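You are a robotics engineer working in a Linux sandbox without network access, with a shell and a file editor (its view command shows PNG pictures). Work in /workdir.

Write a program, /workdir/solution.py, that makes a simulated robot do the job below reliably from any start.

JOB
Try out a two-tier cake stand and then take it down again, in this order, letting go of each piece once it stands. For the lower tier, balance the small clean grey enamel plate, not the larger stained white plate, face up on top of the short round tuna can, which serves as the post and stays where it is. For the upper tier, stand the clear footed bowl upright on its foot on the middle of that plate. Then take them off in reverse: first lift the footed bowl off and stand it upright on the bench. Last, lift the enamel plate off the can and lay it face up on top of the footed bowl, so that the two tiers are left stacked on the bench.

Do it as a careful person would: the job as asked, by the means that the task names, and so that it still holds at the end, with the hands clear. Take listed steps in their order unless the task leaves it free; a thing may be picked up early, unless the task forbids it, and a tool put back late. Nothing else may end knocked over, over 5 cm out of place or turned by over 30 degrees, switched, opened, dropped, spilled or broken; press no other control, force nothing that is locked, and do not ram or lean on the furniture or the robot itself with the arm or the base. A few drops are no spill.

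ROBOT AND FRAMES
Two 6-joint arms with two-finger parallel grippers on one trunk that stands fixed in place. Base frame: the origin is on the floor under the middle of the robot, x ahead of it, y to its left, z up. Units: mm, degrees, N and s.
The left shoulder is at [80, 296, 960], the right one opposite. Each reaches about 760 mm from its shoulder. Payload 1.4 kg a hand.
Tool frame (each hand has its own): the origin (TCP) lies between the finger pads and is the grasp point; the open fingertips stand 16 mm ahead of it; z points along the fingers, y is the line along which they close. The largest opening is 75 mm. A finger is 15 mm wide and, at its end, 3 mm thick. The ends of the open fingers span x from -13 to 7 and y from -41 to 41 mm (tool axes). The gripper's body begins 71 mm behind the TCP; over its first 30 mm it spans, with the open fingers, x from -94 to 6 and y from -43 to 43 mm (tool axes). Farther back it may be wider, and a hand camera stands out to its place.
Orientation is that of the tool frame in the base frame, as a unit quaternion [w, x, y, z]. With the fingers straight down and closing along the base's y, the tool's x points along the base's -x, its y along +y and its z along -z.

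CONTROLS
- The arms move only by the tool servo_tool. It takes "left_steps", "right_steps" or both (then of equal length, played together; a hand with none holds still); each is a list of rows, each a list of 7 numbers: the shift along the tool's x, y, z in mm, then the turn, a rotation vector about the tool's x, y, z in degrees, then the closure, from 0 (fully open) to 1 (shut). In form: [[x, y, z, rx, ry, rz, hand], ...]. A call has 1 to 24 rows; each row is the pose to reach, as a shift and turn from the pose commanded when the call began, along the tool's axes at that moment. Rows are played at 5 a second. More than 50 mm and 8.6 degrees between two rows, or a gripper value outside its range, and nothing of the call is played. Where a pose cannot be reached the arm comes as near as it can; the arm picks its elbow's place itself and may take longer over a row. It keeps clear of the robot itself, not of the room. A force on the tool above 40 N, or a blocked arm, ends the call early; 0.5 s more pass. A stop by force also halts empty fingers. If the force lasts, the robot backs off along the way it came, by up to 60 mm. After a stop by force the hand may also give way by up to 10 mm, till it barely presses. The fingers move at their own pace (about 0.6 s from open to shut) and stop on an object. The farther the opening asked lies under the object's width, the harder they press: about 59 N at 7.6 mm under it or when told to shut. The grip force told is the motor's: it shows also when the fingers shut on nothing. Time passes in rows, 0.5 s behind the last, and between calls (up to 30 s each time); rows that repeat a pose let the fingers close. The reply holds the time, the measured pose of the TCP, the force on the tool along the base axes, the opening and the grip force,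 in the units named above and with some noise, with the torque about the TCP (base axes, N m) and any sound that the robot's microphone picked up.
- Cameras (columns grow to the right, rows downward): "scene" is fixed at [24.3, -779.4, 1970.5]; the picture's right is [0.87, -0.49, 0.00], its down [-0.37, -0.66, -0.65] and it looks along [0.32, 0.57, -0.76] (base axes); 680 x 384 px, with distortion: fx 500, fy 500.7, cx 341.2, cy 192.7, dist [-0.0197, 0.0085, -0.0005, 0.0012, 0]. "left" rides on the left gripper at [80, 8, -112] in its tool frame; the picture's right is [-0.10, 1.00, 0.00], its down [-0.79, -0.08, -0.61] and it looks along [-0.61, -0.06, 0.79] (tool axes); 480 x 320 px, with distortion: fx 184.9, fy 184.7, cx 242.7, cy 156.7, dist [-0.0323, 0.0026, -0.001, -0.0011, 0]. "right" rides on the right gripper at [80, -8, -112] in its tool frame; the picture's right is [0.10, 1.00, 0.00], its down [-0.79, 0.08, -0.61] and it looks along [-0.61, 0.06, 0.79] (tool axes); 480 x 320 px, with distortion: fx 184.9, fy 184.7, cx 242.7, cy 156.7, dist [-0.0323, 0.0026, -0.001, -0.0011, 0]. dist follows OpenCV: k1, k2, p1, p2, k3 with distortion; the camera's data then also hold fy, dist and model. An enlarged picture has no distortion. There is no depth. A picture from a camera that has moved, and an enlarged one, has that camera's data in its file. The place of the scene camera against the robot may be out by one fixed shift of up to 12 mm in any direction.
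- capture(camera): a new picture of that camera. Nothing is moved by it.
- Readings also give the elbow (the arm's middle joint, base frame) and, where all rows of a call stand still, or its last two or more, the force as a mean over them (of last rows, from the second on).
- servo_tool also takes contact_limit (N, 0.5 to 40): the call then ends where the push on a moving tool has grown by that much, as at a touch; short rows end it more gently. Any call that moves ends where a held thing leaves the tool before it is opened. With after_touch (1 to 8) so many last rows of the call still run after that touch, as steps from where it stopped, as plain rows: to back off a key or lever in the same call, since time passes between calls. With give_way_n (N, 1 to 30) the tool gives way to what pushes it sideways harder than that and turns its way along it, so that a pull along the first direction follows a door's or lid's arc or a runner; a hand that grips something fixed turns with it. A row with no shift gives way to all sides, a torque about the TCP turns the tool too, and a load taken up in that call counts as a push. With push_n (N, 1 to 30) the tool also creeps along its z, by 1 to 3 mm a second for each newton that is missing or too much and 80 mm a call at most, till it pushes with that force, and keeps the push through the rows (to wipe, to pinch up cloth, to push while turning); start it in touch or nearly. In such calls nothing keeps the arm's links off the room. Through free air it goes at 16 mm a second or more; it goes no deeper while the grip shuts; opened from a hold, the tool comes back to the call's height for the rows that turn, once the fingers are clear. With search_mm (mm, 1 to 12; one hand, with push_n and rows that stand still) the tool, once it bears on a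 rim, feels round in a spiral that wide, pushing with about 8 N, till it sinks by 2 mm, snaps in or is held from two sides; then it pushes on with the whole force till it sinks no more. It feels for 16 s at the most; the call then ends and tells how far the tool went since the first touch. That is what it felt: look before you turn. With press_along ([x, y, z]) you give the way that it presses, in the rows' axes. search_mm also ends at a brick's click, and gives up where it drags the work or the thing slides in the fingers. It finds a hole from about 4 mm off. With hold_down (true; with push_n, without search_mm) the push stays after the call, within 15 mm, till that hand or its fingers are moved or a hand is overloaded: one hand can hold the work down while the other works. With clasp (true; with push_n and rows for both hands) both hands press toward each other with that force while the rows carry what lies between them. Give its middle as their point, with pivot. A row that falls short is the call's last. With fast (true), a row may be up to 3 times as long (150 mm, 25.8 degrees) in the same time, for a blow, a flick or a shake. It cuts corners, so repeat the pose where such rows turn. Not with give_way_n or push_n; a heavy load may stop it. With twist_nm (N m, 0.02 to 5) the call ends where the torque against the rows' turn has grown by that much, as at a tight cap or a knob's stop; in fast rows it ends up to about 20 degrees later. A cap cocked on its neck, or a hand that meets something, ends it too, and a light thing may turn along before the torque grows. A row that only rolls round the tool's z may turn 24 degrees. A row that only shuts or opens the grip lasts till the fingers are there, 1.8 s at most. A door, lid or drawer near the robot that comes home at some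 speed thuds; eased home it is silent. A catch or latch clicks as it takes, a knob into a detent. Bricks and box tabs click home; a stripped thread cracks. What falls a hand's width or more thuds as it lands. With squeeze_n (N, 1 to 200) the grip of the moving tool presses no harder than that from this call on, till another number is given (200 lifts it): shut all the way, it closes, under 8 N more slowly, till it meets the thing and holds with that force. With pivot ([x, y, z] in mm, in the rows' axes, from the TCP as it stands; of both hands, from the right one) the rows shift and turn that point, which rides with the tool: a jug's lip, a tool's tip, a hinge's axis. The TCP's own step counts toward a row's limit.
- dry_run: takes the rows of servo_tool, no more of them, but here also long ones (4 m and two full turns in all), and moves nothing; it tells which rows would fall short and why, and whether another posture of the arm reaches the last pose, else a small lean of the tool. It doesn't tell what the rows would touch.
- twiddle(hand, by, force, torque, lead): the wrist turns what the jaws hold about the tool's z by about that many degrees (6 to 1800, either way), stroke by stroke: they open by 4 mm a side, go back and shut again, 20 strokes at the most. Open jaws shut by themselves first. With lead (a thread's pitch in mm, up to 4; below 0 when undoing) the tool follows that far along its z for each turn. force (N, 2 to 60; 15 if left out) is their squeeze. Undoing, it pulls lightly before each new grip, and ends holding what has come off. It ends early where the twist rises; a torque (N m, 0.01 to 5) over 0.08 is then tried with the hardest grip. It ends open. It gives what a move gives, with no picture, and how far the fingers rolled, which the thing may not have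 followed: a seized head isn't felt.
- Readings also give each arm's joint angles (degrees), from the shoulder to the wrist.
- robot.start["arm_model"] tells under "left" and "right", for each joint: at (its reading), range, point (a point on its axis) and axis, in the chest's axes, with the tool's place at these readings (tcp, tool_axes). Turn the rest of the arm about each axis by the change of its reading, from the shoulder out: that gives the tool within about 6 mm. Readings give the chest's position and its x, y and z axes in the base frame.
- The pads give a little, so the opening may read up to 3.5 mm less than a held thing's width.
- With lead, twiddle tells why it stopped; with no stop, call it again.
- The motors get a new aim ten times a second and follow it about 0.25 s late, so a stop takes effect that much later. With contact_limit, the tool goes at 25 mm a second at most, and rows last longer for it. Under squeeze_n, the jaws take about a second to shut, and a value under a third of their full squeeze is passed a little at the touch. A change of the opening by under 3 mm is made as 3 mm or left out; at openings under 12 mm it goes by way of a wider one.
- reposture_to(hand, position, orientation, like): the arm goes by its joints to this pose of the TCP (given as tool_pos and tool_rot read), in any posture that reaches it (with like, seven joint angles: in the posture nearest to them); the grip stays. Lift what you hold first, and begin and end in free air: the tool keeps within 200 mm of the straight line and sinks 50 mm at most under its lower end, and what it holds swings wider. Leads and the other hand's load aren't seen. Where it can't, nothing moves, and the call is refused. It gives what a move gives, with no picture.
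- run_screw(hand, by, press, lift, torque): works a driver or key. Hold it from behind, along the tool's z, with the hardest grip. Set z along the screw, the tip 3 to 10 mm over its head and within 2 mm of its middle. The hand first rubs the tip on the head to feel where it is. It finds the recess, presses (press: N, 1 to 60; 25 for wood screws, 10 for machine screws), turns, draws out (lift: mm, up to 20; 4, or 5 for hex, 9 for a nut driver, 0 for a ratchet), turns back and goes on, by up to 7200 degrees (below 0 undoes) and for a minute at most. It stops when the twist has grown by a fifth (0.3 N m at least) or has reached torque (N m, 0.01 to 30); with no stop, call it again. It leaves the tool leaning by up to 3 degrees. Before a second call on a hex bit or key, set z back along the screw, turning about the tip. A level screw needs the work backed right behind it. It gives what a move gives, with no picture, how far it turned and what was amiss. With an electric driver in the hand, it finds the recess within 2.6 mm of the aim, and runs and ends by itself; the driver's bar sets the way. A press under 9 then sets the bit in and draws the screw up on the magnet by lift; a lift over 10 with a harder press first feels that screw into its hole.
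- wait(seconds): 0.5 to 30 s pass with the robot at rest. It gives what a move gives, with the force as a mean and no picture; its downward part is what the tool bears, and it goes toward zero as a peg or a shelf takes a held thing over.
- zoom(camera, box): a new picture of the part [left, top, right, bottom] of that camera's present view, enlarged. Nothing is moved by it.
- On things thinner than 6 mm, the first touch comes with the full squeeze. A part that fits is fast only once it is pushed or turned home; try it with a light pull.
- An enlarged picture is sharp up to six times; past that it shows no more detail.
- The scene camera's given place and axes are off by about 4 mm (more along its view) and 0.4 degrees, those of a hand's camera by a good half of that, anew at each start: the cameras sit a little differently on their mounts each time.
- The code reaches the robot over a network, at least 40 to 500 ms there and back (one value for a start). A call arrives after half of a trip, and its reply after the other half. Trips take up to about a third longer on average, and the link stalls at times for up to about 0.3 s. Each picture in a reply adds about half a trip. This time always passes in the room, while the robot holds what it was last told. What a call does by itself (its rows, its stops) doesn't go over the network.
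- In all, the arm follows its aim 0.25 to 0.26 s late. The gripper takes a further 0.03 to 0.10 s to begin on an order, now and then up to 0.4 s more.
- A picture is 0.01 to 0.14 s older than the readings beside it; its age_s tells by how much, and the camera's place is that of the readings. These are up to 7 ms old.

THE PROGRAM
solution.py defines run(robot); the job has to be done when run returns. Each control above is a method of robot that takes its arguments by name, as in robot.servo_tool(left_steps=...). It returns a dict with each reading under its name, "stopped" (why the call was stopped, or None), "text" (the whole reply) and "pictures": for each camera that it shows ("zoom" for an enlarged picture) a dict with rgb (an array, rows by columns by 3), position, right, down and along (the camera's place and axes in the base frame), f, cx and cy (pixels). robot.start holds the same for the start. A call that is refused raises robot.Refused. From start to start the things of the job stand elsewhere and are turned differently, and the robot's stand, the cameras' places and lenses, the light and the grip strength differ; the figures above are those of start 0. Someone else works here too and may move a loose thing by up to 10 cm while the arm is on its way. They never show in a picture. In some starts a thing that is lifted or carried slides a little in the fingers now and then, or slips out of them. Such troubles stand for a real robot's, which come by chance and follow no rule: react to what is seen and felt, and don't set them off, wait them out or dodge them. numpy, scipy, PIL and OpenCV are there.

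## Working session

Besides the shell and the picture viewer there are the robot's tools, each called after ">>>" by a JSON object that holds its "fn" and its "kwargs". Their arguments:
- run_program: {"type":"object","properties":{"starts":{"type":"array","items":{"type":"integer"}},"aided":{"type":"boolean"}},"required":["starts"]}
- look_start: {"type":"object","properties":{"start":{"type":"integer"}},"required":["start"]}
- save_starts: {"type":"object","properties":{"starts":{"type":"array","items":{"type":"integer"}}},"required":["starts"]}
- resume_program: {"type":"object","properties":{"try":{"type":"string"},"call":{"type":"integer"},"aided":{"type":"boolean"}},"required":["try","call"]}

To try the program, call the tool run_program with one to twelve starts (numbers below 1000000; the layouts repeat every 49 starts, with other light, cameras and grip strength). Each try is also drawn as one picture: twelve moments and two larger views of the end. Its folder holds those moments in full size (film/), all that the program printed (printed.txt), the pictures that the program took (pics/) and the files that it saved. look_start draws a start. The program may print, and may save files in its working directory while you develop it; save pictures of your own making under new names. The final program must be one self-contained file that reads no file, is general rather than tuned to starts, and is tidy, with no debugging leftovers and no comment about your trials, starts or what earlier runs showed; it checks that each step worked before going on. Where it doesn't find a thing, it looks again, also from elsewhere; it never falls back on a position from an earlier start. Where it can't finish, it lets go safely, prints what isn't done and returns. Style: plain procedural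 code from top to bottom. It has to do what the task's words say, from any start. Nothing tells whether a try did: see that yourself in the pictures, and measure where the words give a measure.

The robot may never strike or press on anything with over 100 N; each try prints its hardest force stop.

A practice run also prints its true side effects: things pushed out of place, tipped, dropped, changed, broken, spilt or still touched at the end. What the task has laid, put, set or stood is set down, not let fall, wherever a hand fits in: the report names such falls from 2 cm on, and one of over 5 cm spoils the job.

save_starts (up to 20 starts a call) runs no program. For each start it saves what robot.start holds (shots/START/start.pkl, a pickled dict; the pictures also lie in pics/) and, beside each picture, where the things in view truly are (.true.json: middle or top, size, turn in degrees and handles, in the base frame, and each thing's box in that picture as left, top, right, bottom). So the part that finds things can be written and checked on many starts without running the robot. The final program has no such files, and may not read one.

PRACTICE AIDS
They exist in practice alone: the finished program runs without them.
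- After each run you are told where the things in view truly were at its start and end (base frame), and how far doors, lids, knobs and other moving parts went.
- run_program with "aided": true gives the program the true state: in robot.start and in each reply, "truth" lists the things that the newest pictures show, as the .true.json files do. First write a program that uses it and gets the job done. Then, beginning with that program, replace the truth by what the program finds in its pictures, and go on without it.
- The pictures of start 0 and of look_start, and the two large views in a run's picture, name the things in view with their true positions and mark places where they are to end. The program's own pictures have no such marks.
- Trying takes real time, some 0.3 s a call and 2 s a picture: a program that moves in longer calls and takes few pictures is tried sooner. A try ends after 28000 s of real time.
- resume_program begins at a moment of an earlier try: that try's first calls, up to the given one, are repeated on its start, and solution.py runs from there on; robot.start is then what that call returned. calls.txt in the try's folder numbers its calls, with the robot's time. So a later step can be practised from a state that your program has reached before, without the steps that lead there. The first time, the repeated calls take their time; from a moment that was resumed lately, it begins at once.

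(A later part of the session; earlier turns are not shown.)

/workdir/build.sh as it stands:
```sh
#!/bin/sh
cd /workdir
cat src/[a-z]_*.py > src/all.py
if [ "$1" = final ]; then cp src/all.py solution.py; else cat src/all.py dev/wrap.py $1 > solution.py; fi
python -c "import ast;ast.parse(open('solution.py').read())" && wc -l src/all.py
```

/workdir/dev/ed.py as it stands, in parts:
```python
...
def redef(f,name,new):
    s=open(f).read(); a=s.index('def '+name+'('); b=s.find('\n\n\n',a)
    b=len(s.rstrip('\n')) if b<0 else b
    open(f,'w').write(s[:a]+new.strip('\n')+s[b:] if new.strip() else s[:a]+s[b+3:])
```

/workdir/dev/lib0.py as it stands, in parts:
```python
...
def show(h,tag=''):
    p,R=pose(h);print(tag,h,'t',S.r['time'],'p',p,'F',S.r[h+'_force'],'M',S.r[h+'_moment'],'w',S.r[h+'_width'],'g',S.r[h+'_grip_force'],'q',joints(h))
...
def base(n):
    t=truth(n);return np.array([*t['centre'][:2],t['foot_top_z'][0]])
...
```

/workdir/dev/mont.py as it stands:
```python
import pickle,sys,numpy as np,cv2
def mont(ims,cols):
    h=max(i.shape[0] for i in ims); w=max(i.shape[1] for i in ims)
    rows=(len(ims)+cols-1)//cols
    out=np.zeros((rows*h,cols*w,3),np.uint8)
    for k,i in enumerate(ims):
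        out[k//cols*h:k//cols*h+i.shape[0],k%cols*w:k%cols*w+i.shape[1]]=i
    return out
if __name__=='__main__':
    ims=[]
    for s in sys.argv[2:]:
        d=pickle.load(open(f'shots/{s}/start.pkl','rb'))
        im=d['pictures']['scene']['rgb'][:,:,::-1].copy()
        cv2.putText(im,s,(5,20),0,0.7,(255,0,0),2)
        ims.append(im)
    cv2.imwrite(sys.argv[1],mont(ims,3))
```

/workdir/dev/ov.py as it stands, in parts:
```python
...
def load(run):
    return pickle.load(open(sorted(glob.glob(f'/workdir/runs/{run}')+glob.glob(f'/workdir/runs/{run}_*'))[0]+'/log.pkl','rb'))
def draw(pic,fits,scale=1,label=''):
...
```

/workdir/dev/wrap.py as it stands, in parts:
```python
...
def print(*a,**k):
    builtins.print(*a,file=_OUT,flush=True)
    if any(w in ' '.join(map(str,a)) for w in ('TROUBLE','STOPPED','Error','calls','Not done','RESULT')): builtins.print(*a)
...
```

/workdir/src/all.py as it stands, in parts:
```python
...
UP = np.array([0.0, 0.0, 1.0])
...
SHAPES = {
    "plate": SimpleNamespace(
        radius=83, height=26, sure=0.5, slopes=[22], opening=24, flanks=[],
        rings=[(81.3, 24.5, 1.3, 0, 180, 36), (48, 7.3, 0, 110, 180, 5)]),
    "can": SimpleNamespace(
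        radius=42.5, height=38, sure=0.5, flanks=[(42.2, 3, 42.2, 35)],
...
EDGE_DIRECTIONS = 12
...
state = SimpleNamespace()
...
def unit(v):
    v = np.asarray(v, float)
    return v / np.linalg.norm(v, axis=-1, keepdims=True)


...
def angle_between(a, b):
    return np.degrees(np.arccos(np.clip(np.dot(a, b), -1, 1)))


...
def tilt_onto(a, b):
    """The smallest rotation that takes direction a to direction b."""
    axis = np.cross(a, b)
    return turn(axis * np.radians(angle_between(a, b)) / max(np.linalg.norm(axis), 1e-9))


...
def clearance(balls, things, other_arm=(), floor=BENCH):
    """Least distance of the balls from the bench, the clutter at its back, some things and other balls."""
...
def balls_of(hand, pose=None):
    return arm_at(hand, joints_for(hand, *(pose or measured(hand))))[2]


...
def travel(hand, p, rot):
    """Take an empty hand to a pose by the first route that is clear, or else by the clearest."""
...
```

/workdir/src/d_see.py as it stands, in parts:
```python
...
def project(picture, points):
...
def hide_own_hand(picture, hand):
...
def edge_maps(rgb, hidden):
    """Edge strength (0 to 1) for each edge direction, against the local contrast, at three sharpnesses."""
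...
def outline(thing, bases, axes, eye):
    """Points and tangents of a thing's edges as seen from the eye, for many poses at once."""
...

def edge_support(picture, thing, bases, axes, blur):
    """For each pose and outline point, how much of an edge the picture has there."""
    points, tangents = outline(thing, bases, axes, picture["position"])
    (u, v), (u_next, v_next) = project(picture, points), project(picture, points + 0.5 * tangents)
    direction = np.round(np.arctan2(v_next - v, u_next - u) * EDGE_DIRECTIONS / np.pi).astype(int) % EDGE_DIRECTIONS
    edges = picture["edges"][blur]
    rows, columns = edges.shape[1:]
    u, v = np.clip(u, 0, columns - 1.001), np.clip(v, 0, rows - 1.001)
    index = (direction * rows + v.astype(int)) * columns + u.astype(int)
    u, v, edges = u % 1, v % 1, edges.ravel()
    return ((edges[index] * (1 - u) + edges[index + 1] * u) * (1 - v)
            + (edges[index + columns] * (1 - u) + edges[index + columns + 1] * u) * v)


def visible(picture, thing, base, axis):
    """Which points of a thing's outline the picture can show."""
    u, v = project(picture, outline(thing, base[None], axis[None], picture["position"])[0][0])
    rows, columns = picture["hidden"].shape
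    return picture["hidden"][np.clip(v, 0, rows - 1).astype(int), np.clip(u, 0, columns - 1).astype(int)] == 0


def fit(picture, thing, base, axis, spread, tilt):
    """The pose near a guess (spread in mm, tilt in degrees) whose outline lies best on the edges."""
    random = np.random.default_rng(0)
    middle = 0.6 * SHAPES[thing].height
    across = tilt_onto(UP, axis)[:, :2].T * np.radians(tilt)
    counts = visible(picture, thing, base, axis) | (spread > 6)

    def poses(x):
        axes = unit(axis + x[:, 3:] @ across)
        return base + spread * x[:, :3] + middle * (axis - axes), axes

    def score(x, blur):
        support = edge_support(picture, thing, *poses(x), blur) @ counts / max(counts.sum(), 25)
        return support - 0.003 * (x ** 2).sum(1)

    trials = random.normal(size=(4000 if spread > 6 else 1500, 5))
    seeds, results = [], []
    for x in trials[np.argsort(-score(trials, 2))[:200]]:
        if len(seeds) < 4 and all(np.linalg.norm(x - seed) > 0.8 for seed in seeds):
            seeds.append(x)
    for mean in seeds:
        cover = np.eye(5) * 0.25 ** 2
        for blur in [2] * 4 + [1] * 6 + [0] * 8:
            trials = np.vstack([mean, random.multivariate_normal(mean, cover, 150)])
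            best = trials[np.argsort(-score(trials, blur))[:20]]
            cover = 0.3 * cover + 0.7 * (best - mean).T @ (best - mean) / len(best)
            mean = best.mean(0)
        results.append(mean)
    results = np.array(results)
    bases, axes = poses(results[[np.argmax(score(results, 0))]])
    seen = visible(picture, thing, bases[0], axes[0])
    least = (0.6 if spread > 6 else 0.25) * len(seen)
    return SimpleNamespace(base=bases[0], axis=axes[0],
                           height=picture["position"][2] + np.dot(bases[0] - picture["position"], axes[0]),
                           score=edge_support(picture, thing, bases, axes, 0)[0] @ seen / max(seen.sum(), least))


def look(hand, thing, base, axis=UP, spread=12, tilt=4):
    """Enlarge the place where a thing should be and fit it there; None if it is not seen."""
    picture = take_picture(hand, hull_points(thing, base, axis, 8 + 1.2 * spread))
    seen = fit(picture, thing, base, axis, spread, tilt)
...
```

```bash
cd /workdir && cat runs/029_start0/trace.txt; echo; cat runs/029_start1/trace.txt; cat dev/ov.py dev/calls.py
```

```text
[7] locate plate [461.5 237.3 900. ] | plate 0.88 | plate c[454. 226. 913.] t0 z900.0
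[9] locate can [443.7  -7.9 900. ] | can 0.66 | can c[429. -18. 919.] t0 z900.0
[12] locate bowl [ 472.2 -282.8  900. ] | bowl 0.54 | bowl c[ 465. -284.  978.] t0 z900.0
[12] plan_move plate left side -1 slope 22 bearings [-25. -25.] merit 1.56
[17] sight left plate [464.  228.9 900. ] lean 2.0 h 894| 0.85 | plate c[454. 226. 913.] t0 z900.0
[20] look_again 0.77 lean 2.4 h 899
[25] take w 3.5
[27] carry w 3.5
[27] plan_watch right bearing 45 slope 24 dist 303
[30] sight right can [430.3 -16.9 900. ] lean 1.6 h 896| 0.73 | can c[429. -18. 919.] t0 z900.0
[31] watch [ 0.2 18.4 77.7] tilt 6.8 | plate 0.76 can 0.72 | TRUE [-0. 17. 80.] tilt 7 err [ 1.  2. -2.]
[34] watch [ 4.9  0.3 52.8] tilt 0.6 | plate 0.74 can 0.70 | TRUE [ 2. -3. 55.] tilt 1 err [ 3.  3. -2.]
[37] watch [-3.7  1.  47.9] tilt 0.9 | plate 0.75 can 0.67 | TRUE [-6. -2. 50.] tilt 1 err [ 2.  3. -2.]
[40] watch [-1.4 -2.3 46.2] tilt 0.3 | plate 0.75 can 0.68 | TRUE [-4. -6. 48.] tilt 1 err [ 3.  4. -2.]
[42] watch [-0.   0.2 44.3] tilt 0.2 | plate 0.74 can 0.67 | TRUE [-3. -3. 46.] tilt 1 err [ 3.  3. -2.]
[50] lower_till_it_rests z 961.1 cmd 959.0
[51] watch [ 4.9 -3.6 38.4] tilt 3.4 | plate 0.76 can 0.65 | TRUE [ 3. -7. 40.] tilt 3 err [ 2.  3. -2.]
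[55] watch [ 4.8 -3.7 35.9] tilt 1.1 | plate 0.81 can 0.66 | TRUE [ 3. -6. 38.] tilt 0 err [ 2.  2. -2.]
[55] plan_move bowl right side -1 slope 50 bearings [-5.  5.] merit 1.51
[60] sight right bowl [ 555.6 -294.6  900. ] lean 0.8 h 895| 0.53 | bowl c[ 544. -295.  978.] t0 z900.0
[60] TROUBLE in stack/bring_over/take : the bowl has been moved

calls 60 time None cpu 27

[7] locate plate [526.1 273.8 900. ] | plate 0.86 | plate c[522. 282. 913.] t0 z900.0
[14] locate can [561.6 -57.5 900. ] | can 0.72 | can c[567. -61. 919.] t0 z900.0
[16] locate bowl [ 508.8 -239.6  900. ] | bowl 0.61 | bowl c[ 510. -250.  978.] t0 z900.0
[16] plan_move plate left side -1 slope 22 bearings [ -5. -35.] merit 1.57
[21] sight left plate [520.9 277.9 900. ] lean 1.8 h 902| 0.85 | plate c[522. 282. 913.] t0 z900.0
[24] look_again 0.75 lean 1.3 h 902
[29] take w 3.4
[31] carry w 3.4
[31] plan_watch right bearing 15 slope 37 dist 365
[34] sight right can [576.9 -48.2 900. ] lean 0.6 h 910| 0.53 | can c[567. -61. 919.] t0 z900.0
[35] watch [-18.5   5.1  97.9] tilt 2.4 | plate 0.74 can 0.55 | TRUE [-5.  8. 88.] tilt 3 err [-14.  -2.  10.]
[38] watch [ 1.3 -3.  56. ] tilt 1.0 | plate 0.71 can 0.61 | TRUE [13. -1. 45.] tilt 3 err [-12.  -2.  11.]
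[41] watch [ 1.4 -0.7 50.5] tilt 0.9 | plate 0.71 can 0.60 | TRUE [13.  2. 40.] tilt 4 err [-12.  -3.  11.]
[44] watch [ 1.3 -0.6 50.6] tilt 0.9 | plate 0.71 can 0.60 | TRUE [13.  2. 40.] tilt 4 err [-12.  -2.  11.]
[47] watch [ 1.5 -0.7 50.5] tilt 1.0 | plate 0.71 can 0.59 | TRUE [13.  2. 40.] tilt 4 err [-12.  -3.  11.]
[50] watch [ 3.6 -0.6 50.5] tilt 0.7 | plate 0.74 can 0.54 | TRUE [13.  2. 40.] tilt 4 err [-9. -2. 11.]
[54] lower_till_it_rests z 977.0 cmd 969.6
[55] watch [ 1.7  2.1 49.5] tilt 0.9 | plate 0.69 can 0.59 | TRUE [11.  3. 40.] tilt 5 err [-9. -1.  9.]
[59] watch [ 1.   1.5 48.6] tilt 3.5 | plate 0.79 can 0.58 | TRUE [11.  3. 38.] tilt 0 err [-10.  -2.  11.]
[59] plan_move bowl right side -1 slope 30 bearings [15. 15.] merit 1.17
[64] sight right bowl [ 503.4 -274.   900. ] lean 4.5 h 916| 0.46 | bowl c[ 510. -250.  978.] t0 z900.0
[67] look_again 0.49 lean 4.5 h 909
[70] look_again 0.50 lean 5.4 h 904
[75] take w 6.8
[77] carry w 6.3
[77] plan_watch left bearing -60 slope 36 dist 342
[80] TROUBLE in stack/bring_over/sight : the plate is not where it was

calls 80 time None cpu 37
import sys,pickle,glob
sys.path.insert(0,'/workdir/src');sys.path.insert(0,'/workdir/dev')
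from all import *
from mont import mont
def load(run):
    return pickle.load(open(sorted(glob.glob(f'/workdir/runs/{run}')+glob.glob(f'/workdir/runs/{run}_*'))[0]+'/log.pkl','rb'))
def draw(pic,fits,scale=1,label=''):
    im=cv2.resize(pic['rgb'][:,:,::-1].copy(),None,fx=scale,fy=scale,interpolation=cv2.INTER_CUBIC)
    for thing,base,axis,col in fits:
        pts,_=outline(thing,base[None],axis[None],pic['position']);u,v=project(pic,pts[0])
        for a,b in zip(u,v): cv2.circle(im,(int((a+.5)*scale*16-8),int((b+.5)*scale*16-8)),12,col,-1,cv2.LINE_AA,4)
    k=np.argmax([pic['down'][2]*-1,pic['right'][2]*-1,pic['down'][2],pic['right'][2]])
    im=np.ascontiguousarray(np.rot90(im,[0,0,2,2][k]))
    cv2.putText(im,label,(3,14),0,0.5,(255,0,0),1,cv2.LINE_AA)
    return im
COL={'plate':(0,0,255),'can':(0,200,0),'bowl':(255,0,0)}
if __name__=='__main__':
  scale=0.8; cols=3; bare=False; groups=[]
  for a in sys.argv[1:]:
        if a[0]=='s': scale=float(a[1:])
        elif a[0]=='c': cols=int(a[1:])
        elif a=='bare': bare=True
        elif '_' in a or a[0]=='0': groups.append((a,[]))
        else: groups[-1][1].append(a)
  ims=[]
  for run_,args in groups:
    L=load(run_)
    for e in L:
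        if e['kind']=='pic' and (not args or str(e['n']) in args):
            fs=[f for f in L if f['kind']=='fit' and f['n']==e['n']]
            best={}
            for f in fs:
                if f['thing'] not in best or f['score']>best[f['thing']]['score']: best[f['thing']]=f
            ims.append(draw(e['pic'],[] if bare else [(f['thing'],f['base'],f['axis'],COL[f['thing']]) for f in best.values()],scale,f"{e['n']} {e['hand']} "+' '.join('%.2f'%f['score'] for f in best.values())))
  cv2.imwrite('/workdir/view/z.png',mont(ims,cols))
import sys
sys.path.insert(0,'/workdir/dev')
from ov import *
np.set_printoptions(precision=1,suppress=True,linewidth=220)
L=load(sys.argv[1]);h=sys.argv[2];a,b=int(sys.argv[3]),int(sys.argv[4])
C=[e for e in L if e['kind']=='call']
for i,e in enumerate(C):
    if a<=e['n']<=b:
        r=e['r']
        if h+'_tool_pos' not in r: continue
        state.reading=r;p,R=measured(h)
        cp,cR=C[min(i+1,len(C)-1)]['cmd'][h]
        print(e['n'],e['name'][:5],'p',p,'p-cmd',p-cp,'rot',np.degrees(turn_between(cR,R)),'w',r[h+'_width'],'F',r[h+'_force'],'M',r[h+'_moment'])
        for q in L:
            if q['kind']=='pic' and q['n']==e['n']: print('      ',{k:(t['centre'],t['tilt'],t['foot_top_z']) for k,t in q['truth'].items() if k in sys.argv[5:]})
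```

View /workdir/runs/029_start0/film.png

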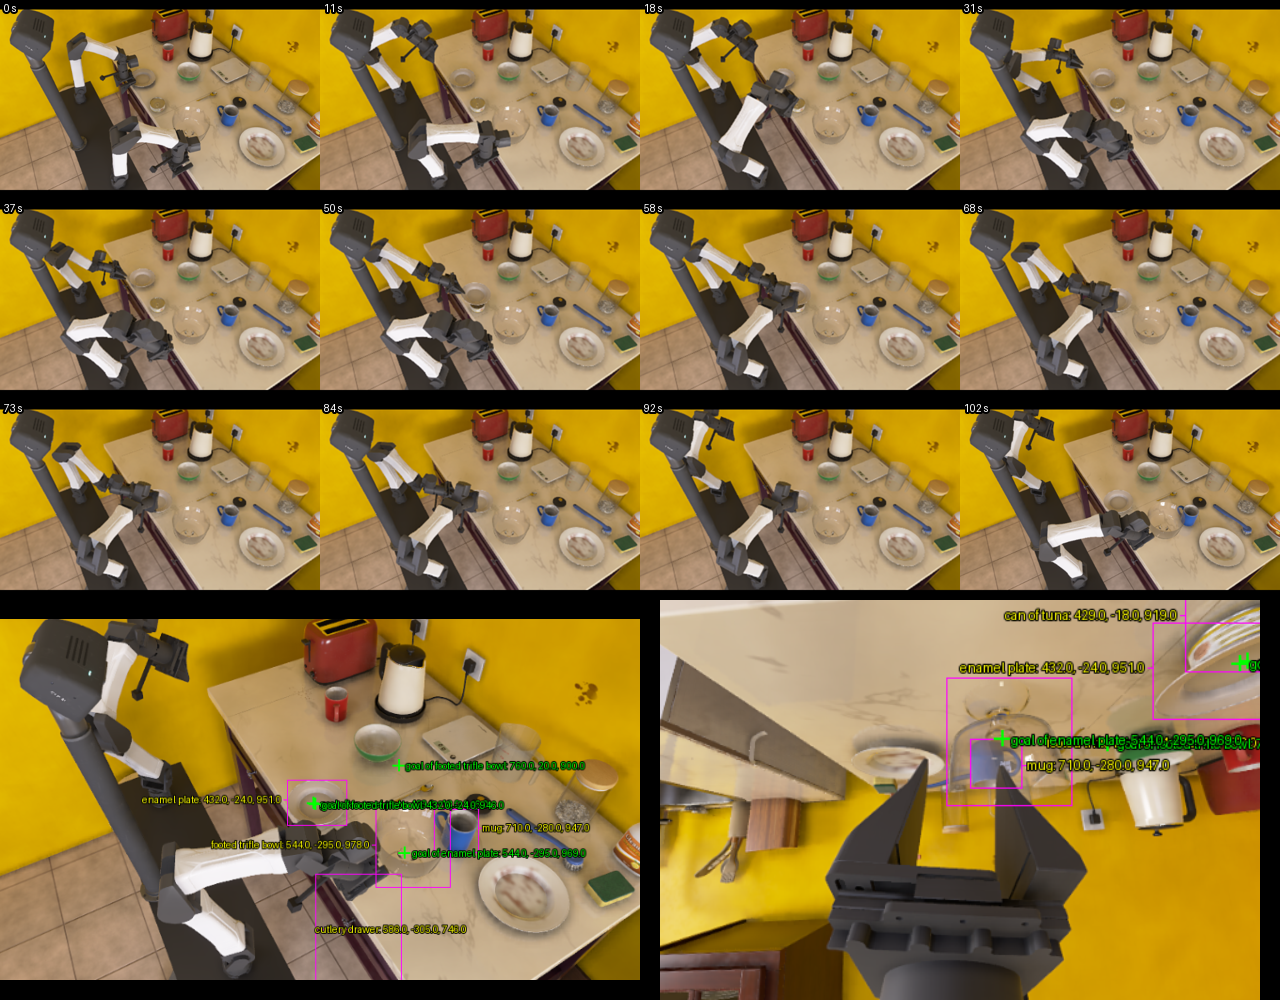

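```bash
cd /workdir && ls runs/029_start0 runs/029_start0/film; sed -n 50,62p runs/029_start0/calls.txt | cut -c1-400; python dev/calls.py 029_start0 right 54 60 bowl; cat runs/029_start0/printed.txt
```

```text
runs/029_start0:
calls.txt
film
film.png
log.pkl
pics
printed.txt
solution.py
trace.txt

runs/029_start0/film:
00_0s.png
01_11s.png
02_18s.png
03_31s.png
04_37s.png
05_50s.png
06_58s.png
07_68s.png
08_73s.png
09_84s.png
10_92s.png
11_102s.png
50 80.2 s servo_tool
51 80.3 s zoom
52 82.6 s servo_tool
53 84.4 s servo_tool
54 85.8 s servo_tool
55 85.9 s zoom
56 92.5 s servo_tool
57 96.5 s servo_tool
58 98.8 s servo_tool
59 98.9 s capture
60 102.0 s zoom
54 servo p [ 360.7 -127.3 1059.7] p-cmd [-0.1 -0.6  0.6] rot [-0.1  0.3  0.1] w 5.9 F [0.7, 0.7, 1.1] M [-0.02, 0.02, -0.01]
56 servo p [ 360.7 -127.4 1059.7] p-cmd [-0.1 -0.7  0.6] rot [-0.1  0.3  0.1] w 5.9 F [-0.3, -0.4, 0.0] M [-0.02, 0.01, 0.0]
57 servo p [ 342.2 -361.8 1094.8] p-cmd [-0.5  1.2  0.1] rot [-0.2  0.1  0. ] w 5.9 F [2.4, -2.6, 4.8] M [-0.01, 0.07, 0.03]
58 servo p [ 341.8 -362.  1094.2] p-cmd [-0.9  1.  -0.5] rot [-0.1  0.2  0.1] w 44.9 F [-0.4, 0.0, -0.4] M [0.01, -0.01, 0.03]
[60] TROUBLE in stack/bring_over/take : the bowl has been moved
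calls 60 time None cpu 27
```

```bash
cd /workdir && python dev/ov.py c3 s0.9 029_start1 33 34 35 79 80 && echo ok
```

```text
ok
```

View /workdir/view/z.png

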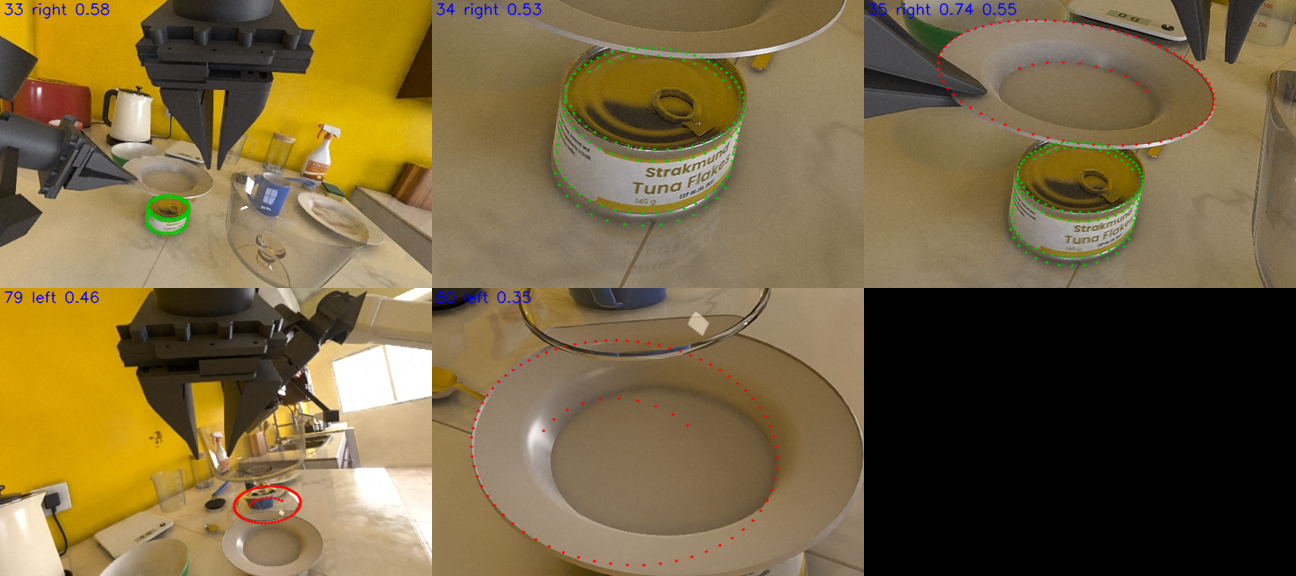

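```bash
cd /workdir && cat > dev/t1.py <<'E'
import sys
sys.path.insert(0,'/workdir/dev')
from ov import *
import all as A
np.set_printoptions(precision=1,suppress=True,linewidth=220)
L=load('029_start0');C={e['n']:e for e in L if e['kind']=='call'}
state.reading=dict(C[56]['r']); state.command=dict(C[57]['cmd']); state.place={'bowl':np.array([472.,-283,900]),'can':np.array([430.,-17,900]),'plate':np.array([435.,-20,938])}
def send(h,route):
    for p,R in route:
        b=balls_of(h,(p,R)); print(p,clearance(b,[('bowl',np.array([465.,-284,900]))],(),0).round())
A.send=send
travel('right',*C[58]['cmd']['right'])
E
python dev/t1.py; python - <<'E'
import cv2,numpy as np
a=cv2.imread('/workdir/runs/029_start0/film/10_92s.png');b=cv2.imread('/workdir/runs/029_start0/film/11_102s.png')
cv2.imwrite('/workdir/view/z.png',np.hstack([a,b]))
E
```

```text
[ 362.2 -125.8 1077.7] 84.0
[ 362.2 -125.8 1111.5] 97.0
[ 360.8 -126.7 1129.1] 107.0
[ 363.5 -133.8 1129.9] 101.0
[ 369.8 -153.1 1132.2] 88.0
[ 376.3 -181.9 1135.6] 75.0
[ 380.  -216.8 1140. ] 69.0
[ 379. -254. 1145.] 72.0
[ 373.2 -289.4 1150.4] 78.0
[ 363.9 -319.9 1155.7] 84.0
[ 353.8 -343.1 1160.3] 93.0
[ 345.8 -357.8 1163.5] 101.0
[ 342.7 -363.  1164.7] 105.0
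[ 344.2 -363.5 1148.1] 90.0
[ 344.2 -363.5 1114.3] 62.0
[ 342.7 -363.  1094.7] 50.0
```

View /workdir/view/z.png

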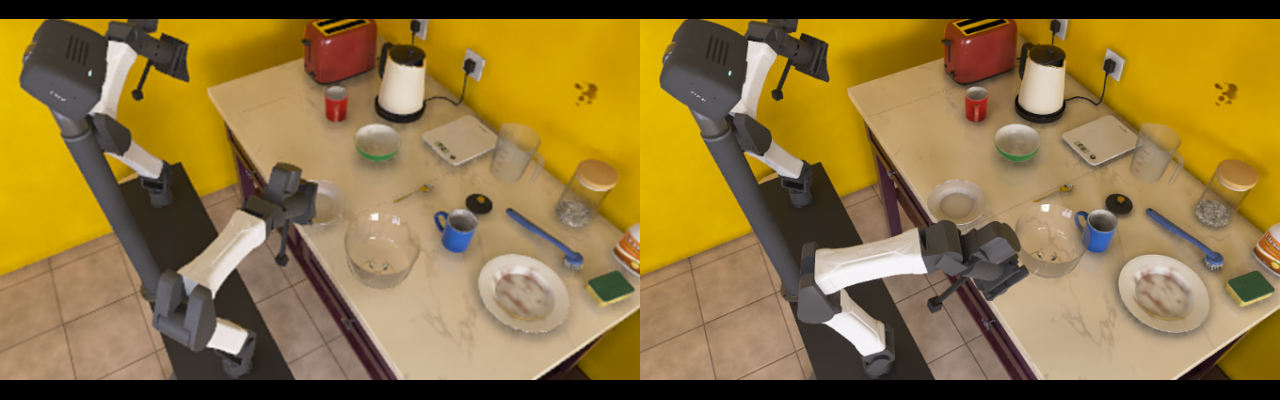

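```bash
cd /workdir && grep -n "bowl" runs/028_start0/trace.txt | head; cat dev/wrap.py | sed -n 1,20p >/dev/null; python - <<'E'
import sys
sys.path.insert(0,'/workdir/dev')
from ov import *
L=load('029_start0')
for e in L:
    if e['kind']=='pic' and 'bowl' in e['truth']: print(e['n'],e['truth']['bowl']['centre'],e['truth']['bowl']['yaw'])
E
```

```text
3:[12] locate bowl [ 472.1 -283.4  900. ] | bowl 0.51 | bowl c[ 465. -284.  978.] t0 z900.0
17:[52] plan_move bowl right side 1 slope 40 bearings [ 5. 35.] merit 1.41
20:[61] sight right bowl [ 470.9 -282.   900. ] lean 1.4 h 898| 0.56 | bowl c[ 465. -284.  978.] t0 z900.0
24:[71] watch [16.7  1.8 93.4] tilt 1.9 | bowl 0.45 plate 0.65 | TRUE [18.  1. 90.] tilt 1 err [-2.  1.  4.]
25:[74] watch [-0.9 -2.4 38. ] tilt 3.5 | bowl 0.48 plate 0.61 | TRUE [ 0. -4. 34.] tilt 3 err [-1.  2.  4.]
26:[77] watch [-0.5 -1.6 19.3] tilt 1.2 | bowl 0.48 plate 0.66 | TRUE [ 0. -0. 17.] tilt 2 err [-1. -2.  3.]
28:[84] watch [ 6.1  4.5 18.6] tilt 3.2 | bowl 0.49 plate 0.66 | TRUE [ 2.  2. 15.] tilt 4 err [4. 3. 4.]
29:[88] watch [ 7.2  1.1 17. ] tilt 3.5 | bowl 0.53 plate 0.66 | TRUE [ 3.  1. 15.] tilt 4 err [ 4. -0.  2.]
30:[88] plan_move bowl right side -1 slope 40 bearings [35.  5.] merit 1.41
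31:[93] sight right bowl [442.6  -7.9 948. ] lean 4.3 h 935| 0.54 | bowl c[ 438.  -10. 1031.] t4 z944.0
6 [465.0, -284.0, 978.0] -39.0
7 [465.0, -284.0, 978.0] -39.0
8 [465.0, -284.0, 978.0] -39.0
9 [465.0, -284.0, 978.0] -39.0
11 [465.0, -284.0, 978.0] -39.0
12 [465.0, -284.0, 978.0] -39.0
16 [465.0, -284.0, 978.0] -39.0
17 [465.0, -284.0, 978.0] -39.0
20 [465.0, -284.0, 978.0] -39.0
29 [465.0, -284.0, 978.0] -39.0
30 [465.0, -284.0, 978.0] -39.0
31 [465.0, -284.0, 978.0] -39.0
34 [465.0, -284.0, 978.0] -39.0
37 [465.0, -284.0, 978.0] -39.0
40 [465.0, -284.0, 978.0] -39.0
42 [465.0, -284.0, 978.0] -39.0
51 [465.0, -284.0, 978.0] -39.0
55 [465.0, -284.0, 978.0] -39.0
59 [544.0, -295.0, 978.0] -41.0
60 [544.0, -295.0, 978.0] -41.0
```

```bash
cd /workdir && python - <<'E'
import sys
sys.path.insert(0,'/workdir/dev')
from ov import *
ims=[]
for run,ns in (('029_start0',[12,60]),('029_start1',[16,64,67,70])):
    for e in load(run):
        if e['kind']=='pic' and e['n'] in ns: ims.append(draw(e['pic'],[],1.0,str(e['n'])))
cv2.imwrite('view/z.png',mont(ims,3))
E
```

```text
(no output)
```

View /workdir/view/z.png

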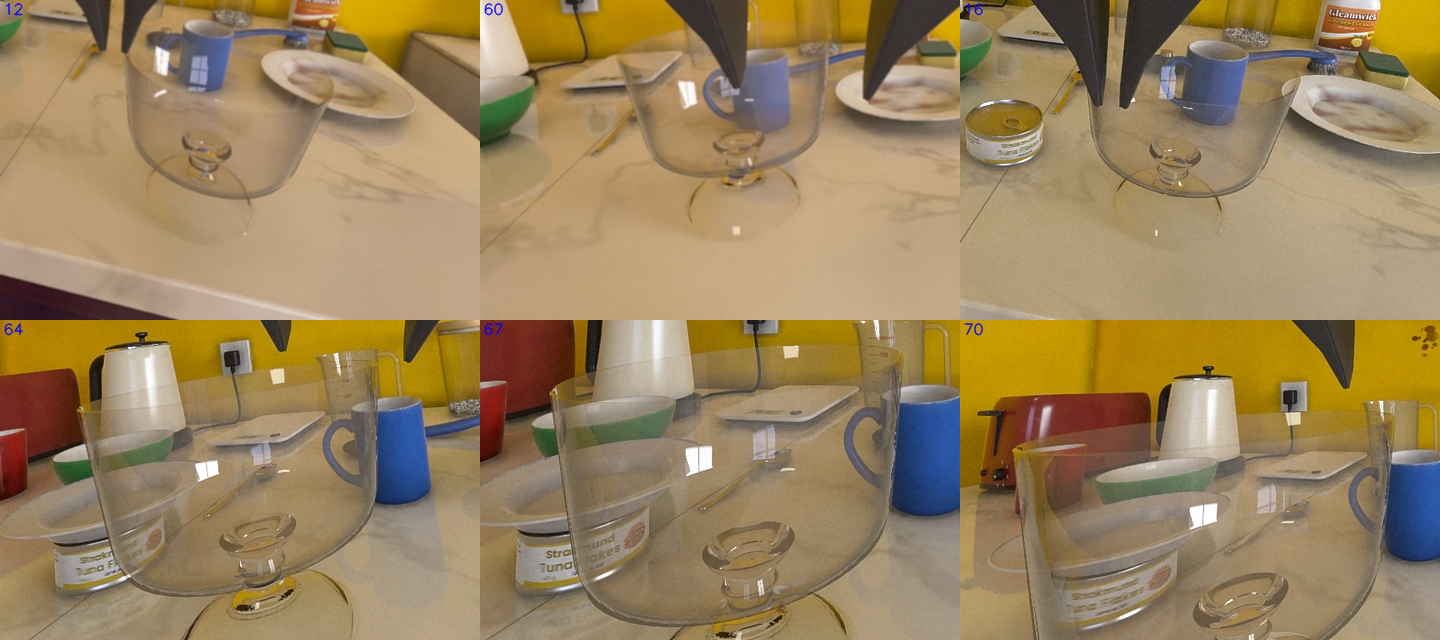

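```bash
cd /workdir && cat dev/ed.py && cp src/d_see.py dev/d_see_old.py && python - <<'E'
exec(open('dev/ed.py').read())
redef('src/d_see.py','edge_support','''def outline_pixels(picture, thing, bases, axes):
    """Column, row and edge direction of each outline point, for many poses at once."""
    points, tangents = outline(thing, bases, axes, picture["position"])
    (u, v), (u_next, v_next) = project(picture, points), project(picture, points + 0.5 * tangents)
    direction = np.round(np.arctan2(v_next - v, u_next - u) * EDGE_DIRECTIONS / np.pi).astype(int) % EDGE_DIRECTIONS
    rows, columns = picture["hidden"].shape
    return np.clip(u, 0, columns - 1.001), np.clip(v, 0, rows - 1.001), direction


def edge_support(picture, thing, bases, axes, blur):
    """For each pose and outline point, how much of an edge the picture has there."""
    u, v, direction = outline_pixels(picture, thing, bases, axes)
    rows, columns = picture["hidden"].shape
    index = (direction * rows + v.astype(int)) * columns + u.astype(int)
    u, v, edges = u % 1, v % 1, picture["edges"][blur].ravel()
    return ((edges[index] * (1 - u) + edges[index + 1] * u) * (1 - v)
            + (edges[index + columns] * (1 - u) + edges[index + columns + 1] * u) * v)


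def best_slides(picture, thing, bases, axes, counts, reach):
    """For each pose, the slide in the picture (in units of reach pixels) that puts its outline best on edges."""
    stride = int(np.ceil(reach / 15))
    pad = stride * int(np.ceil(reach / stride))
    edges = np.pad(picture["edges"][2], ((0, 0), (pad, pad), (pad, pad)), constant_values=0.15)
    windows = np.lib.stride_tricks.sliding_window_view(edges, (2 * pad + 1, 2 * pad + 1), (1, 2))[..., ::stride, ::stride]
    slides = np.mgrid[-pad:pad + 1:stride, -pad:pad + 1:stride].reshape(2, -1).T[:, ::-1] / reach
    pixels = np.round(outline_pixels(picture, thing, bases, axes)).astype(int)[..., counts]
    return slides[[windows[direction, v, u].sum(0).argmax() for u, v, direction in np.swapaxes(pixels, 0, 1)]]
''')
redef('src/d_see.py','visible','''def visible(picture, thing, base, axis):
    """Which points of a thing's outline the picture can show."""
    u, v, _ = outline_pixels(picture, thing, base[None], axis[None])
    return picture["hidden"][v[0].astype(int), u[0].astype(int)] == 0
''')
redef('src/d_see.py','fit','''def fit(picture, thing, base, axis, spread, tilt):
    """The pose near a guess (spread in mm, tilt in degrees) whose outline lies best on the edges."""
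    random = np.random.default_rng(0)
    middle = 0.6 * SHAPES[thing].height
    ray = base + middle * axis - picture["position"]
    depth = np.dot(ray, picture["along"])
    moves = spread * np.array([picture["right"], picture["down"], 1.3 * unit(ray)])
    leans = tilt_onto(UP, axis)[:, :2].T * np.radians(tilt)
    counts = visible(picture, thing, base, axis) | (spread > 6)

    def poses(x):
        axes = unit(axis + x[:, 3:] @ leans)
        return base + x[:, :3] @ moves + middle * (axis - axes), axes

    def score(x, blur):
        support = edge_support(picture, thing, *poses(x), blur) @ counts / max(counts.sum(), 25)
        return support - 0.003 * (x ** 2).sum(1)

    reach = 2.5 * spread * picture["f"] / max(depth, 60)
    trials = random.normal(size=(int(np.clip(reach * SHAPES[thing].radius / 8, 100, 600)), 5)) * [0, 0, 1, 1, 1]
    trials[:, :2] = 2.5 * best_slides(picture, thing, *poses(trials), counts, reach)
    seeds, results = [], []
    for x in trials[np.argsort(-score(trials, 2))]:
        if len(seeds) < 5 and all(np.linalg.norm(x - seed) > 0.7 for seed in seeds):
            seeds.append(x)
    for mean in seeds:
        cover = np.diag([0.1, 0.1, 0.25, 0.25, 0.25]) ** 2
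        for blur in [2] * 2 + [1] * 6 + [0] * 8:
            trials = np.vstack([mean, random.multivariate_normal(mean, cover, 150)])
            best = trials[np.argsort(-score(trials, blur))[:20]]
            cover = 0.3 * cover + 0.7 * (best - mean).T @ (best - mean) / len(best)
            mean = best.mean(0)
        results.append(mean)
    results = np.array(results)
    bases, axes = poses(results[[np.argmax(score(results, 0))]])
    seen = visible(picture, thing, bases[0], axes[0])
    least = (0.6 if spread > 6 else 0.25) * len(seen)
    return SimpleNamespace(base=bases[0], axis=axes[0],
                           height=picture["position"][2] + np.dot(bases[0] - picture["position"], axes[0]),
                           score=edge_support(picture, thing, bases, axes, 0)[0] @ seen / max(seen.sum(), least))
''')
E
./build.sh
cat > dev/refit.py <<'E'
import sys,time
sys.path.insert(0,'/workdir/dev')
from ov import *
import all as A
np.set_printoptions(precision=1,suppress=True,linewidth=220)
def prep(e):
    state.reading=e['reading'];p=dict(e['pic']);hide_own_hand(p,e['hand']);p['edges']=edge_maps(p['rgb'],p['hidden']);return p
if __name__=='__main__':
  for run_ in sys.argv[1:]:
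    L=load(run_);tt=0;k=0
    for e in L:
        if e['kind']!='pic': continue
        fs=[f for f in L if f['kind']=='fit' and f['n']==e['n']]
        p=prep(e)
        for f in fs:
            if f['args'][2]==3: continue
            t=time.time();s=fit(p,f['thing'],*f['args']);tt+=time.time()-t;k+=1
            if abs(s.score-f['score'])>0.025 and max(s.score,f['score'])>SHAPES[f['thing']].sure: print(run_,e['n'],f['thing'],'f %.0f'%p['f'],'%.2f -> %.2f'%(f['score'],s.score),s.base-f['base'],'%.1f'%angle_between(s.axis,f['axis']))
    print(run_,k,'fits',tt/k)
E
python dev/refit.py 029_start0 029_start1 028_start0 028_start1
```

```text
import os
os.chdir('/workdir')
def sub(f,a,b):
    s=open(f).read(); assert a in s,(f,a); open(f,'w').write(s.replace(a,b))
def redef(f,name,new):
    s=open(f).read(); a=s.index('def '+name+'('); b=s.find('\n\n\n',a)
    b=len(s.rstrip('\n')) if b<0 else b
    open(f,'w').write(s[:a]+new.strip('\n')+s[b:] if new.strip() else s[:a]+s[b+3:])
870 src/all.py
029_start0 16 plate f 185 0.51 -> 0.55 [28.8 -0.1 -3.9] 1.3
029_start0 16 plate f 185 0.56 -> 0.80 [-31.5  19.4  16.9] 4.4
029_start0 16 plate f 185 0.80 -> 0.83 [-3.2 -0.5  1.5] 0.5
029_start0 59 bowl f 185 0.37 -> 0.43 [-31.5  -1.8  18.2] 0.5
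029_start0 44 fits 0.322648671540347
029_start1 6 plate f 185 0.56 -> 0.41 [-5.3  2.7 -9. ] 8.0
029_start1 13 can f 185 0.55 -> 0.39 [ -4.4 -16.2  -5.8] 23.3
029_start1 15 bowl f 185 0.40 -> 0.35 [-33.9  20.4  10.1] 9.9
029_start1 20 plate f 185 0.50 -> 0.55 [ -4.4 -31.8   9.1] 6.5
029_start1 33 can f 185 0.53 -> 0.29 [-19.3  -6.4 -44.8] 20.6
029_start1 61 fits 0.3193569769624804
028_start0 20 plate f 185 0.51 -> 0.54 [-28.    2.9  19.7] 7.0
028_start0 24 plate f 316 0.60 -> 0.68 [-2.  -1.2  0.7] 0.2
028_start0 60 bowl f 185 0.26 -> 0.47 [-47.5  14.4  31.1] 5.3
028_start0 64 bowl f 289 0.41 -> 0.51 [ 0. -0.  0.] 0.0
028_start0 71 bowl f 345 0.45 -> 0.48 [-0.   0.1  0.1] 0.0
028_start0 96 bowl f 338 0.49 -> 0.55 [-0.2 -0.5  0.3] 0.2
028_start0 61 fits 0.32604722898514543
028_start1 6 plate f 185 0.57 -> 0.41 [  0.5   0.6 -10.5] 8.4
028_start1 11 bowl f 185 0.38 -> 0.44 [ 0.1  0.1 -0.2] 0.2
028_start1 11 bowl f 185 0.32 -> 0.35 [ 13.4 -54.6  -2.9] 3.0
028_start1 11 bowl f 185 0.29 -> 0.34 [ 1.2 -4.9  1.4] 1.6
028_start1 12 bowl f 437 0.53 -> 0.62 [ 0. -0. -0.] 0.0
028_start1 19 plate f 185 0.74 -> 0.78 [-1.5 -0.2  0.8] 0.1
028_start1 19 plate f 185 0.35 -> 0.52 [-15.3  26.8   3.3] 2.6
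028_start1 20 plate f 352 0.80 -> 0.84 [-1.3 -0.2  0.7] 0.0
028_start1 23 plate f 316 0.68 -> 0.76 [-1.4 -0.1  0.5] 0.2
028_start1 31 plate f 532 0.68 -> 0.73 [0.8 0.5 0.4] 0.5
028_start1 62 bowl f 272 0.32 -> 0.46 [ 1.1  0.6 -0.2] 0.6
028_start1 49 fits 0.3019134998321533
```

```bash
cd /workdir && cat > dev/t2.py <<'E'
import sys
sys.path.insert(0,'/workdir/dev')
from refit import *
L=load('029_start1');ims=[]
for n in (34,80,79):
    e=[e for e in L if e['kind']=='pic' and e['n']==n][0];p=prep(e)
    fs=[f for f in L if f['kind']=='fit' and f['n']==n]
    for f in fs: print(n,f['args'][0],'->',f['base'],f['axis']*57,'%.2f'%f['score'],'h',p['position'][2]+np.dot(f['base']-p['position'],f['axis']))
    if n==79: ims.append(draw(p,[(f['thing'],f['base'],f['axis'],(0,0,255)) for f in fs],1.4));continue
    f=fs[0];ray=unit(f['base']-p['position'])
    for d in (-15,-30,-60,-90):
        s=fit(p,f['thing'],f['base']+d*ray,f['axis'],7,3);print('   ',d,s.base,s.axis*57,'%.2f'%s.score,s.height)
        if d==(-15 if n==34 else -60): ims.append(draw(p,[(f['thing'],s.base,s.axis,(0,0,255))],1.4))
    if n==34: ims.append(cv2.resize(cv2.cvtColor((np.rot90(p['edges'][0].max(0),2)*255).astype(np.uint8),cv2.COLOR_GRAY2BGR),None,fx=1.4,fy=1.4))
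cv2.imwrite('view/z.png',mont(ims,2))
E
python dev/t2.py
```

```text
34 [586.9 -46.8 908.2] -> [583.6 -46.3 908.6] [ 0.4 -0.4 57. ] 0.53 h 910.2320199578974
    -15 [583.3 -46.4 908.7] [ 0.5 -0.4 57. ] 0.53 910.6203117040818
    -30 [573.7 -48.4 914.4] [ 1.6  0.5 57. ] 0.56 923.7048196681048
    -60 [573.5 -48.4 914.6] [ 1.7  0.5 57. ] 0.56 923.9302237421257
    -90 [535.2 -52.4 948.2] [ 4.2 -2.3 56.8] 0.33 964.3041025359169
80 [ 616.  -105.5  909.4] -> [ 630.7 -121.8  896.5] [-4.2  4.3 56.7] 0.35 h 859.7694148837772
    -15 [ 634.5 -122.5  889.4] [-7.5  0.9 56.5] 0.41 860.5749928236933
    -30 [ 617.7 -108.   906.9] [-4.6  2.6 56.8] 0.37 879.2991989825239
    -60 [577.7 -69.3 945.3] [ 0.4  1.8 57. ] 0.66 937.8054689347772
    -90 [577.7 -69.2 945.3] [ 0.4  1.8 57. ] 0.66 937.9027092954435
79 [ 631.9 -176.7  954. ] -> [ 640.9 -204.2  947.6] [-1.9  8.4 56.3] 0.46 h 883.832415995887
79 [ 623.9 -112.7  906. ] -> [ 616.  -105.5  909.4] [ 1.2 -2.1 56.9] 0.45 h 924.4893385049223
79 [ 591.9 -128.7  906. ] -> [ 594.4 -151.1  892.6] [ 1.2  7.1 56.5] 0.45 h 854.7401543395945
79 [ 679.9 -144.7  970. ] -> [ 665.1 -127.2  983.1] [ 9.7 -6.4 55.8] 0.40 h 1062.5176713807816
79 [ 583.9 -176.7  970. ] -> [ 576.  -177.2 1016.7] [ 6.3 -3.1 56.6] 0.43 h 1053.3548529226935
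```

View /workdir/view/z.png

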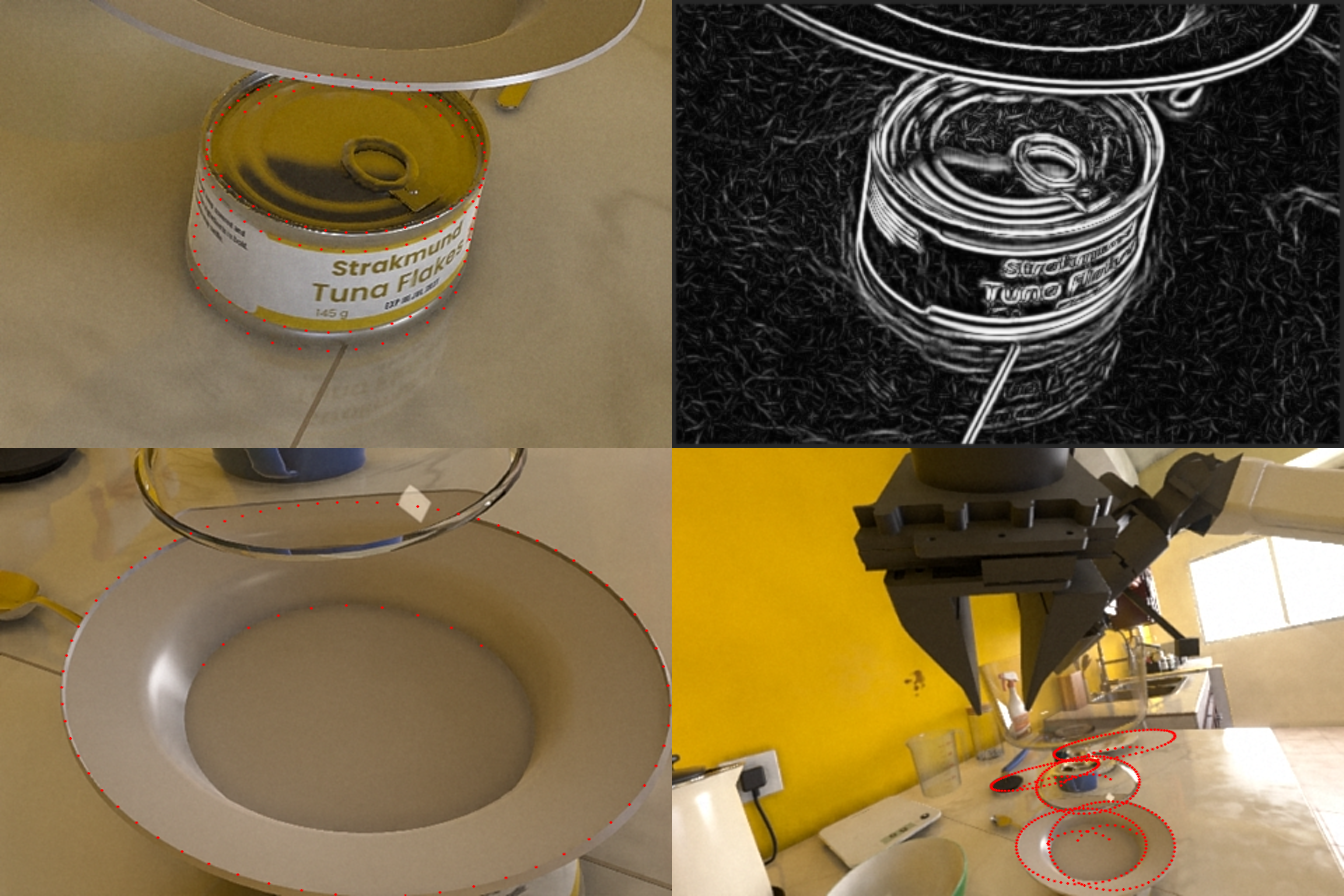

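```bash
cd /workdir && cat > dev/t2.py <<'E'
import sys
sys.path.insert(0,'/workdir/dev')
from refit import *
L=load('029_start1');ims=[]
n=34
e=[e for e in L if e['kind']=='pic' and e['n']==n][0];p=prep(e)
f=[f for f in L if f['kind']=='fit' and f['n']==n][0];ray=unit(f['base']+20*UP-p['position'])
rng=np.random.default_rng(1);R=[]
for i in range(60):
    s=fit(p,'can',f['base']+rng.uniform(-35,5)*ray+rng.normal(size=3),unit(f['axis']+0.04*rng.normal(size=3)),2,1);R.append(s)
R.sort(key=lambda s:-s.score);K=[]
for s in R:
    if all(np.linalg.norm(s.base-k.base)>2 for k in K):
        K.append(s);print('%.1f'%np.dot(s.base-f['base'],ray),s.base,s.axis*57,'%.3f'%s.score,'%.0f'%s.height)
for s in K[:2]: ims.append(draw(p,[('can',s.base,s.axis,(0,0,255))],3)[130:800,340:1100])
cv2.imwrite('view/z.png',mont(ims,2))
E
python dev/t2.py
```

```text
-11.6 [573.7 -48.4 914.4] [ 1.7  0.5 57. ] 0.559 924
-15.3 [574.2 -48.3 921.4] [-4.5 -1.4 56.8] 0.549 897
-11.8 [576.4 -47.9 918.4] [-3.5 -0.8 56.9] 0.545 899
-14.1 [571.7 -49.  915.9] [ 1.9  0.5 57. ] 0.537 926
-0.1 [583.5 -46.3 908.6] [ 0.5 -0.4 57. ] 0.532 911
-2.2 [581.8 -46.7 909.8] [ 0.8 -0.6 57. ] 0.527 913
-16.1 [571.2 -49.1 918.5] [-0.  -0.2 57. ] 0.500 918
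0.6 [583.6 -43.3 908.8] [ 4.9 -0.3 56.8] 0.495 935
-1.5 [582.2 -44.5 909.9] [ 4.7  1.  56.8] 0.493 937
-7.5 [577.8 -47.  913.4] [ 4.6  3.1 56.7] 0.478 943
-23.5 [566.2 -52.7 923.2] [-0.6  1.7 57. ] 0.431 923
-25.5 [563.2 -48.8 924.1] [ 0.9 -1.7 57. ] 0.426 926
-28.2 [561.9 -49.5 926.5] [-0.1 -2.  57. ] 0.417 923
-30.4 [561.  -49.8 929. ] [-1.7 -2.1 56.9] 0.414 918
-33.1 [559.3 -49.2 931.7] [-2.5 -3.9 56.8] 0.410 914
-26.6 [561.5 -49.7 923.2] [ 2.7 -0.4 56.9] 0.404 936
-25.5 [563.7 -52.1 923.5] [ 6.1 -0.8 56.7] 0.393 954
```

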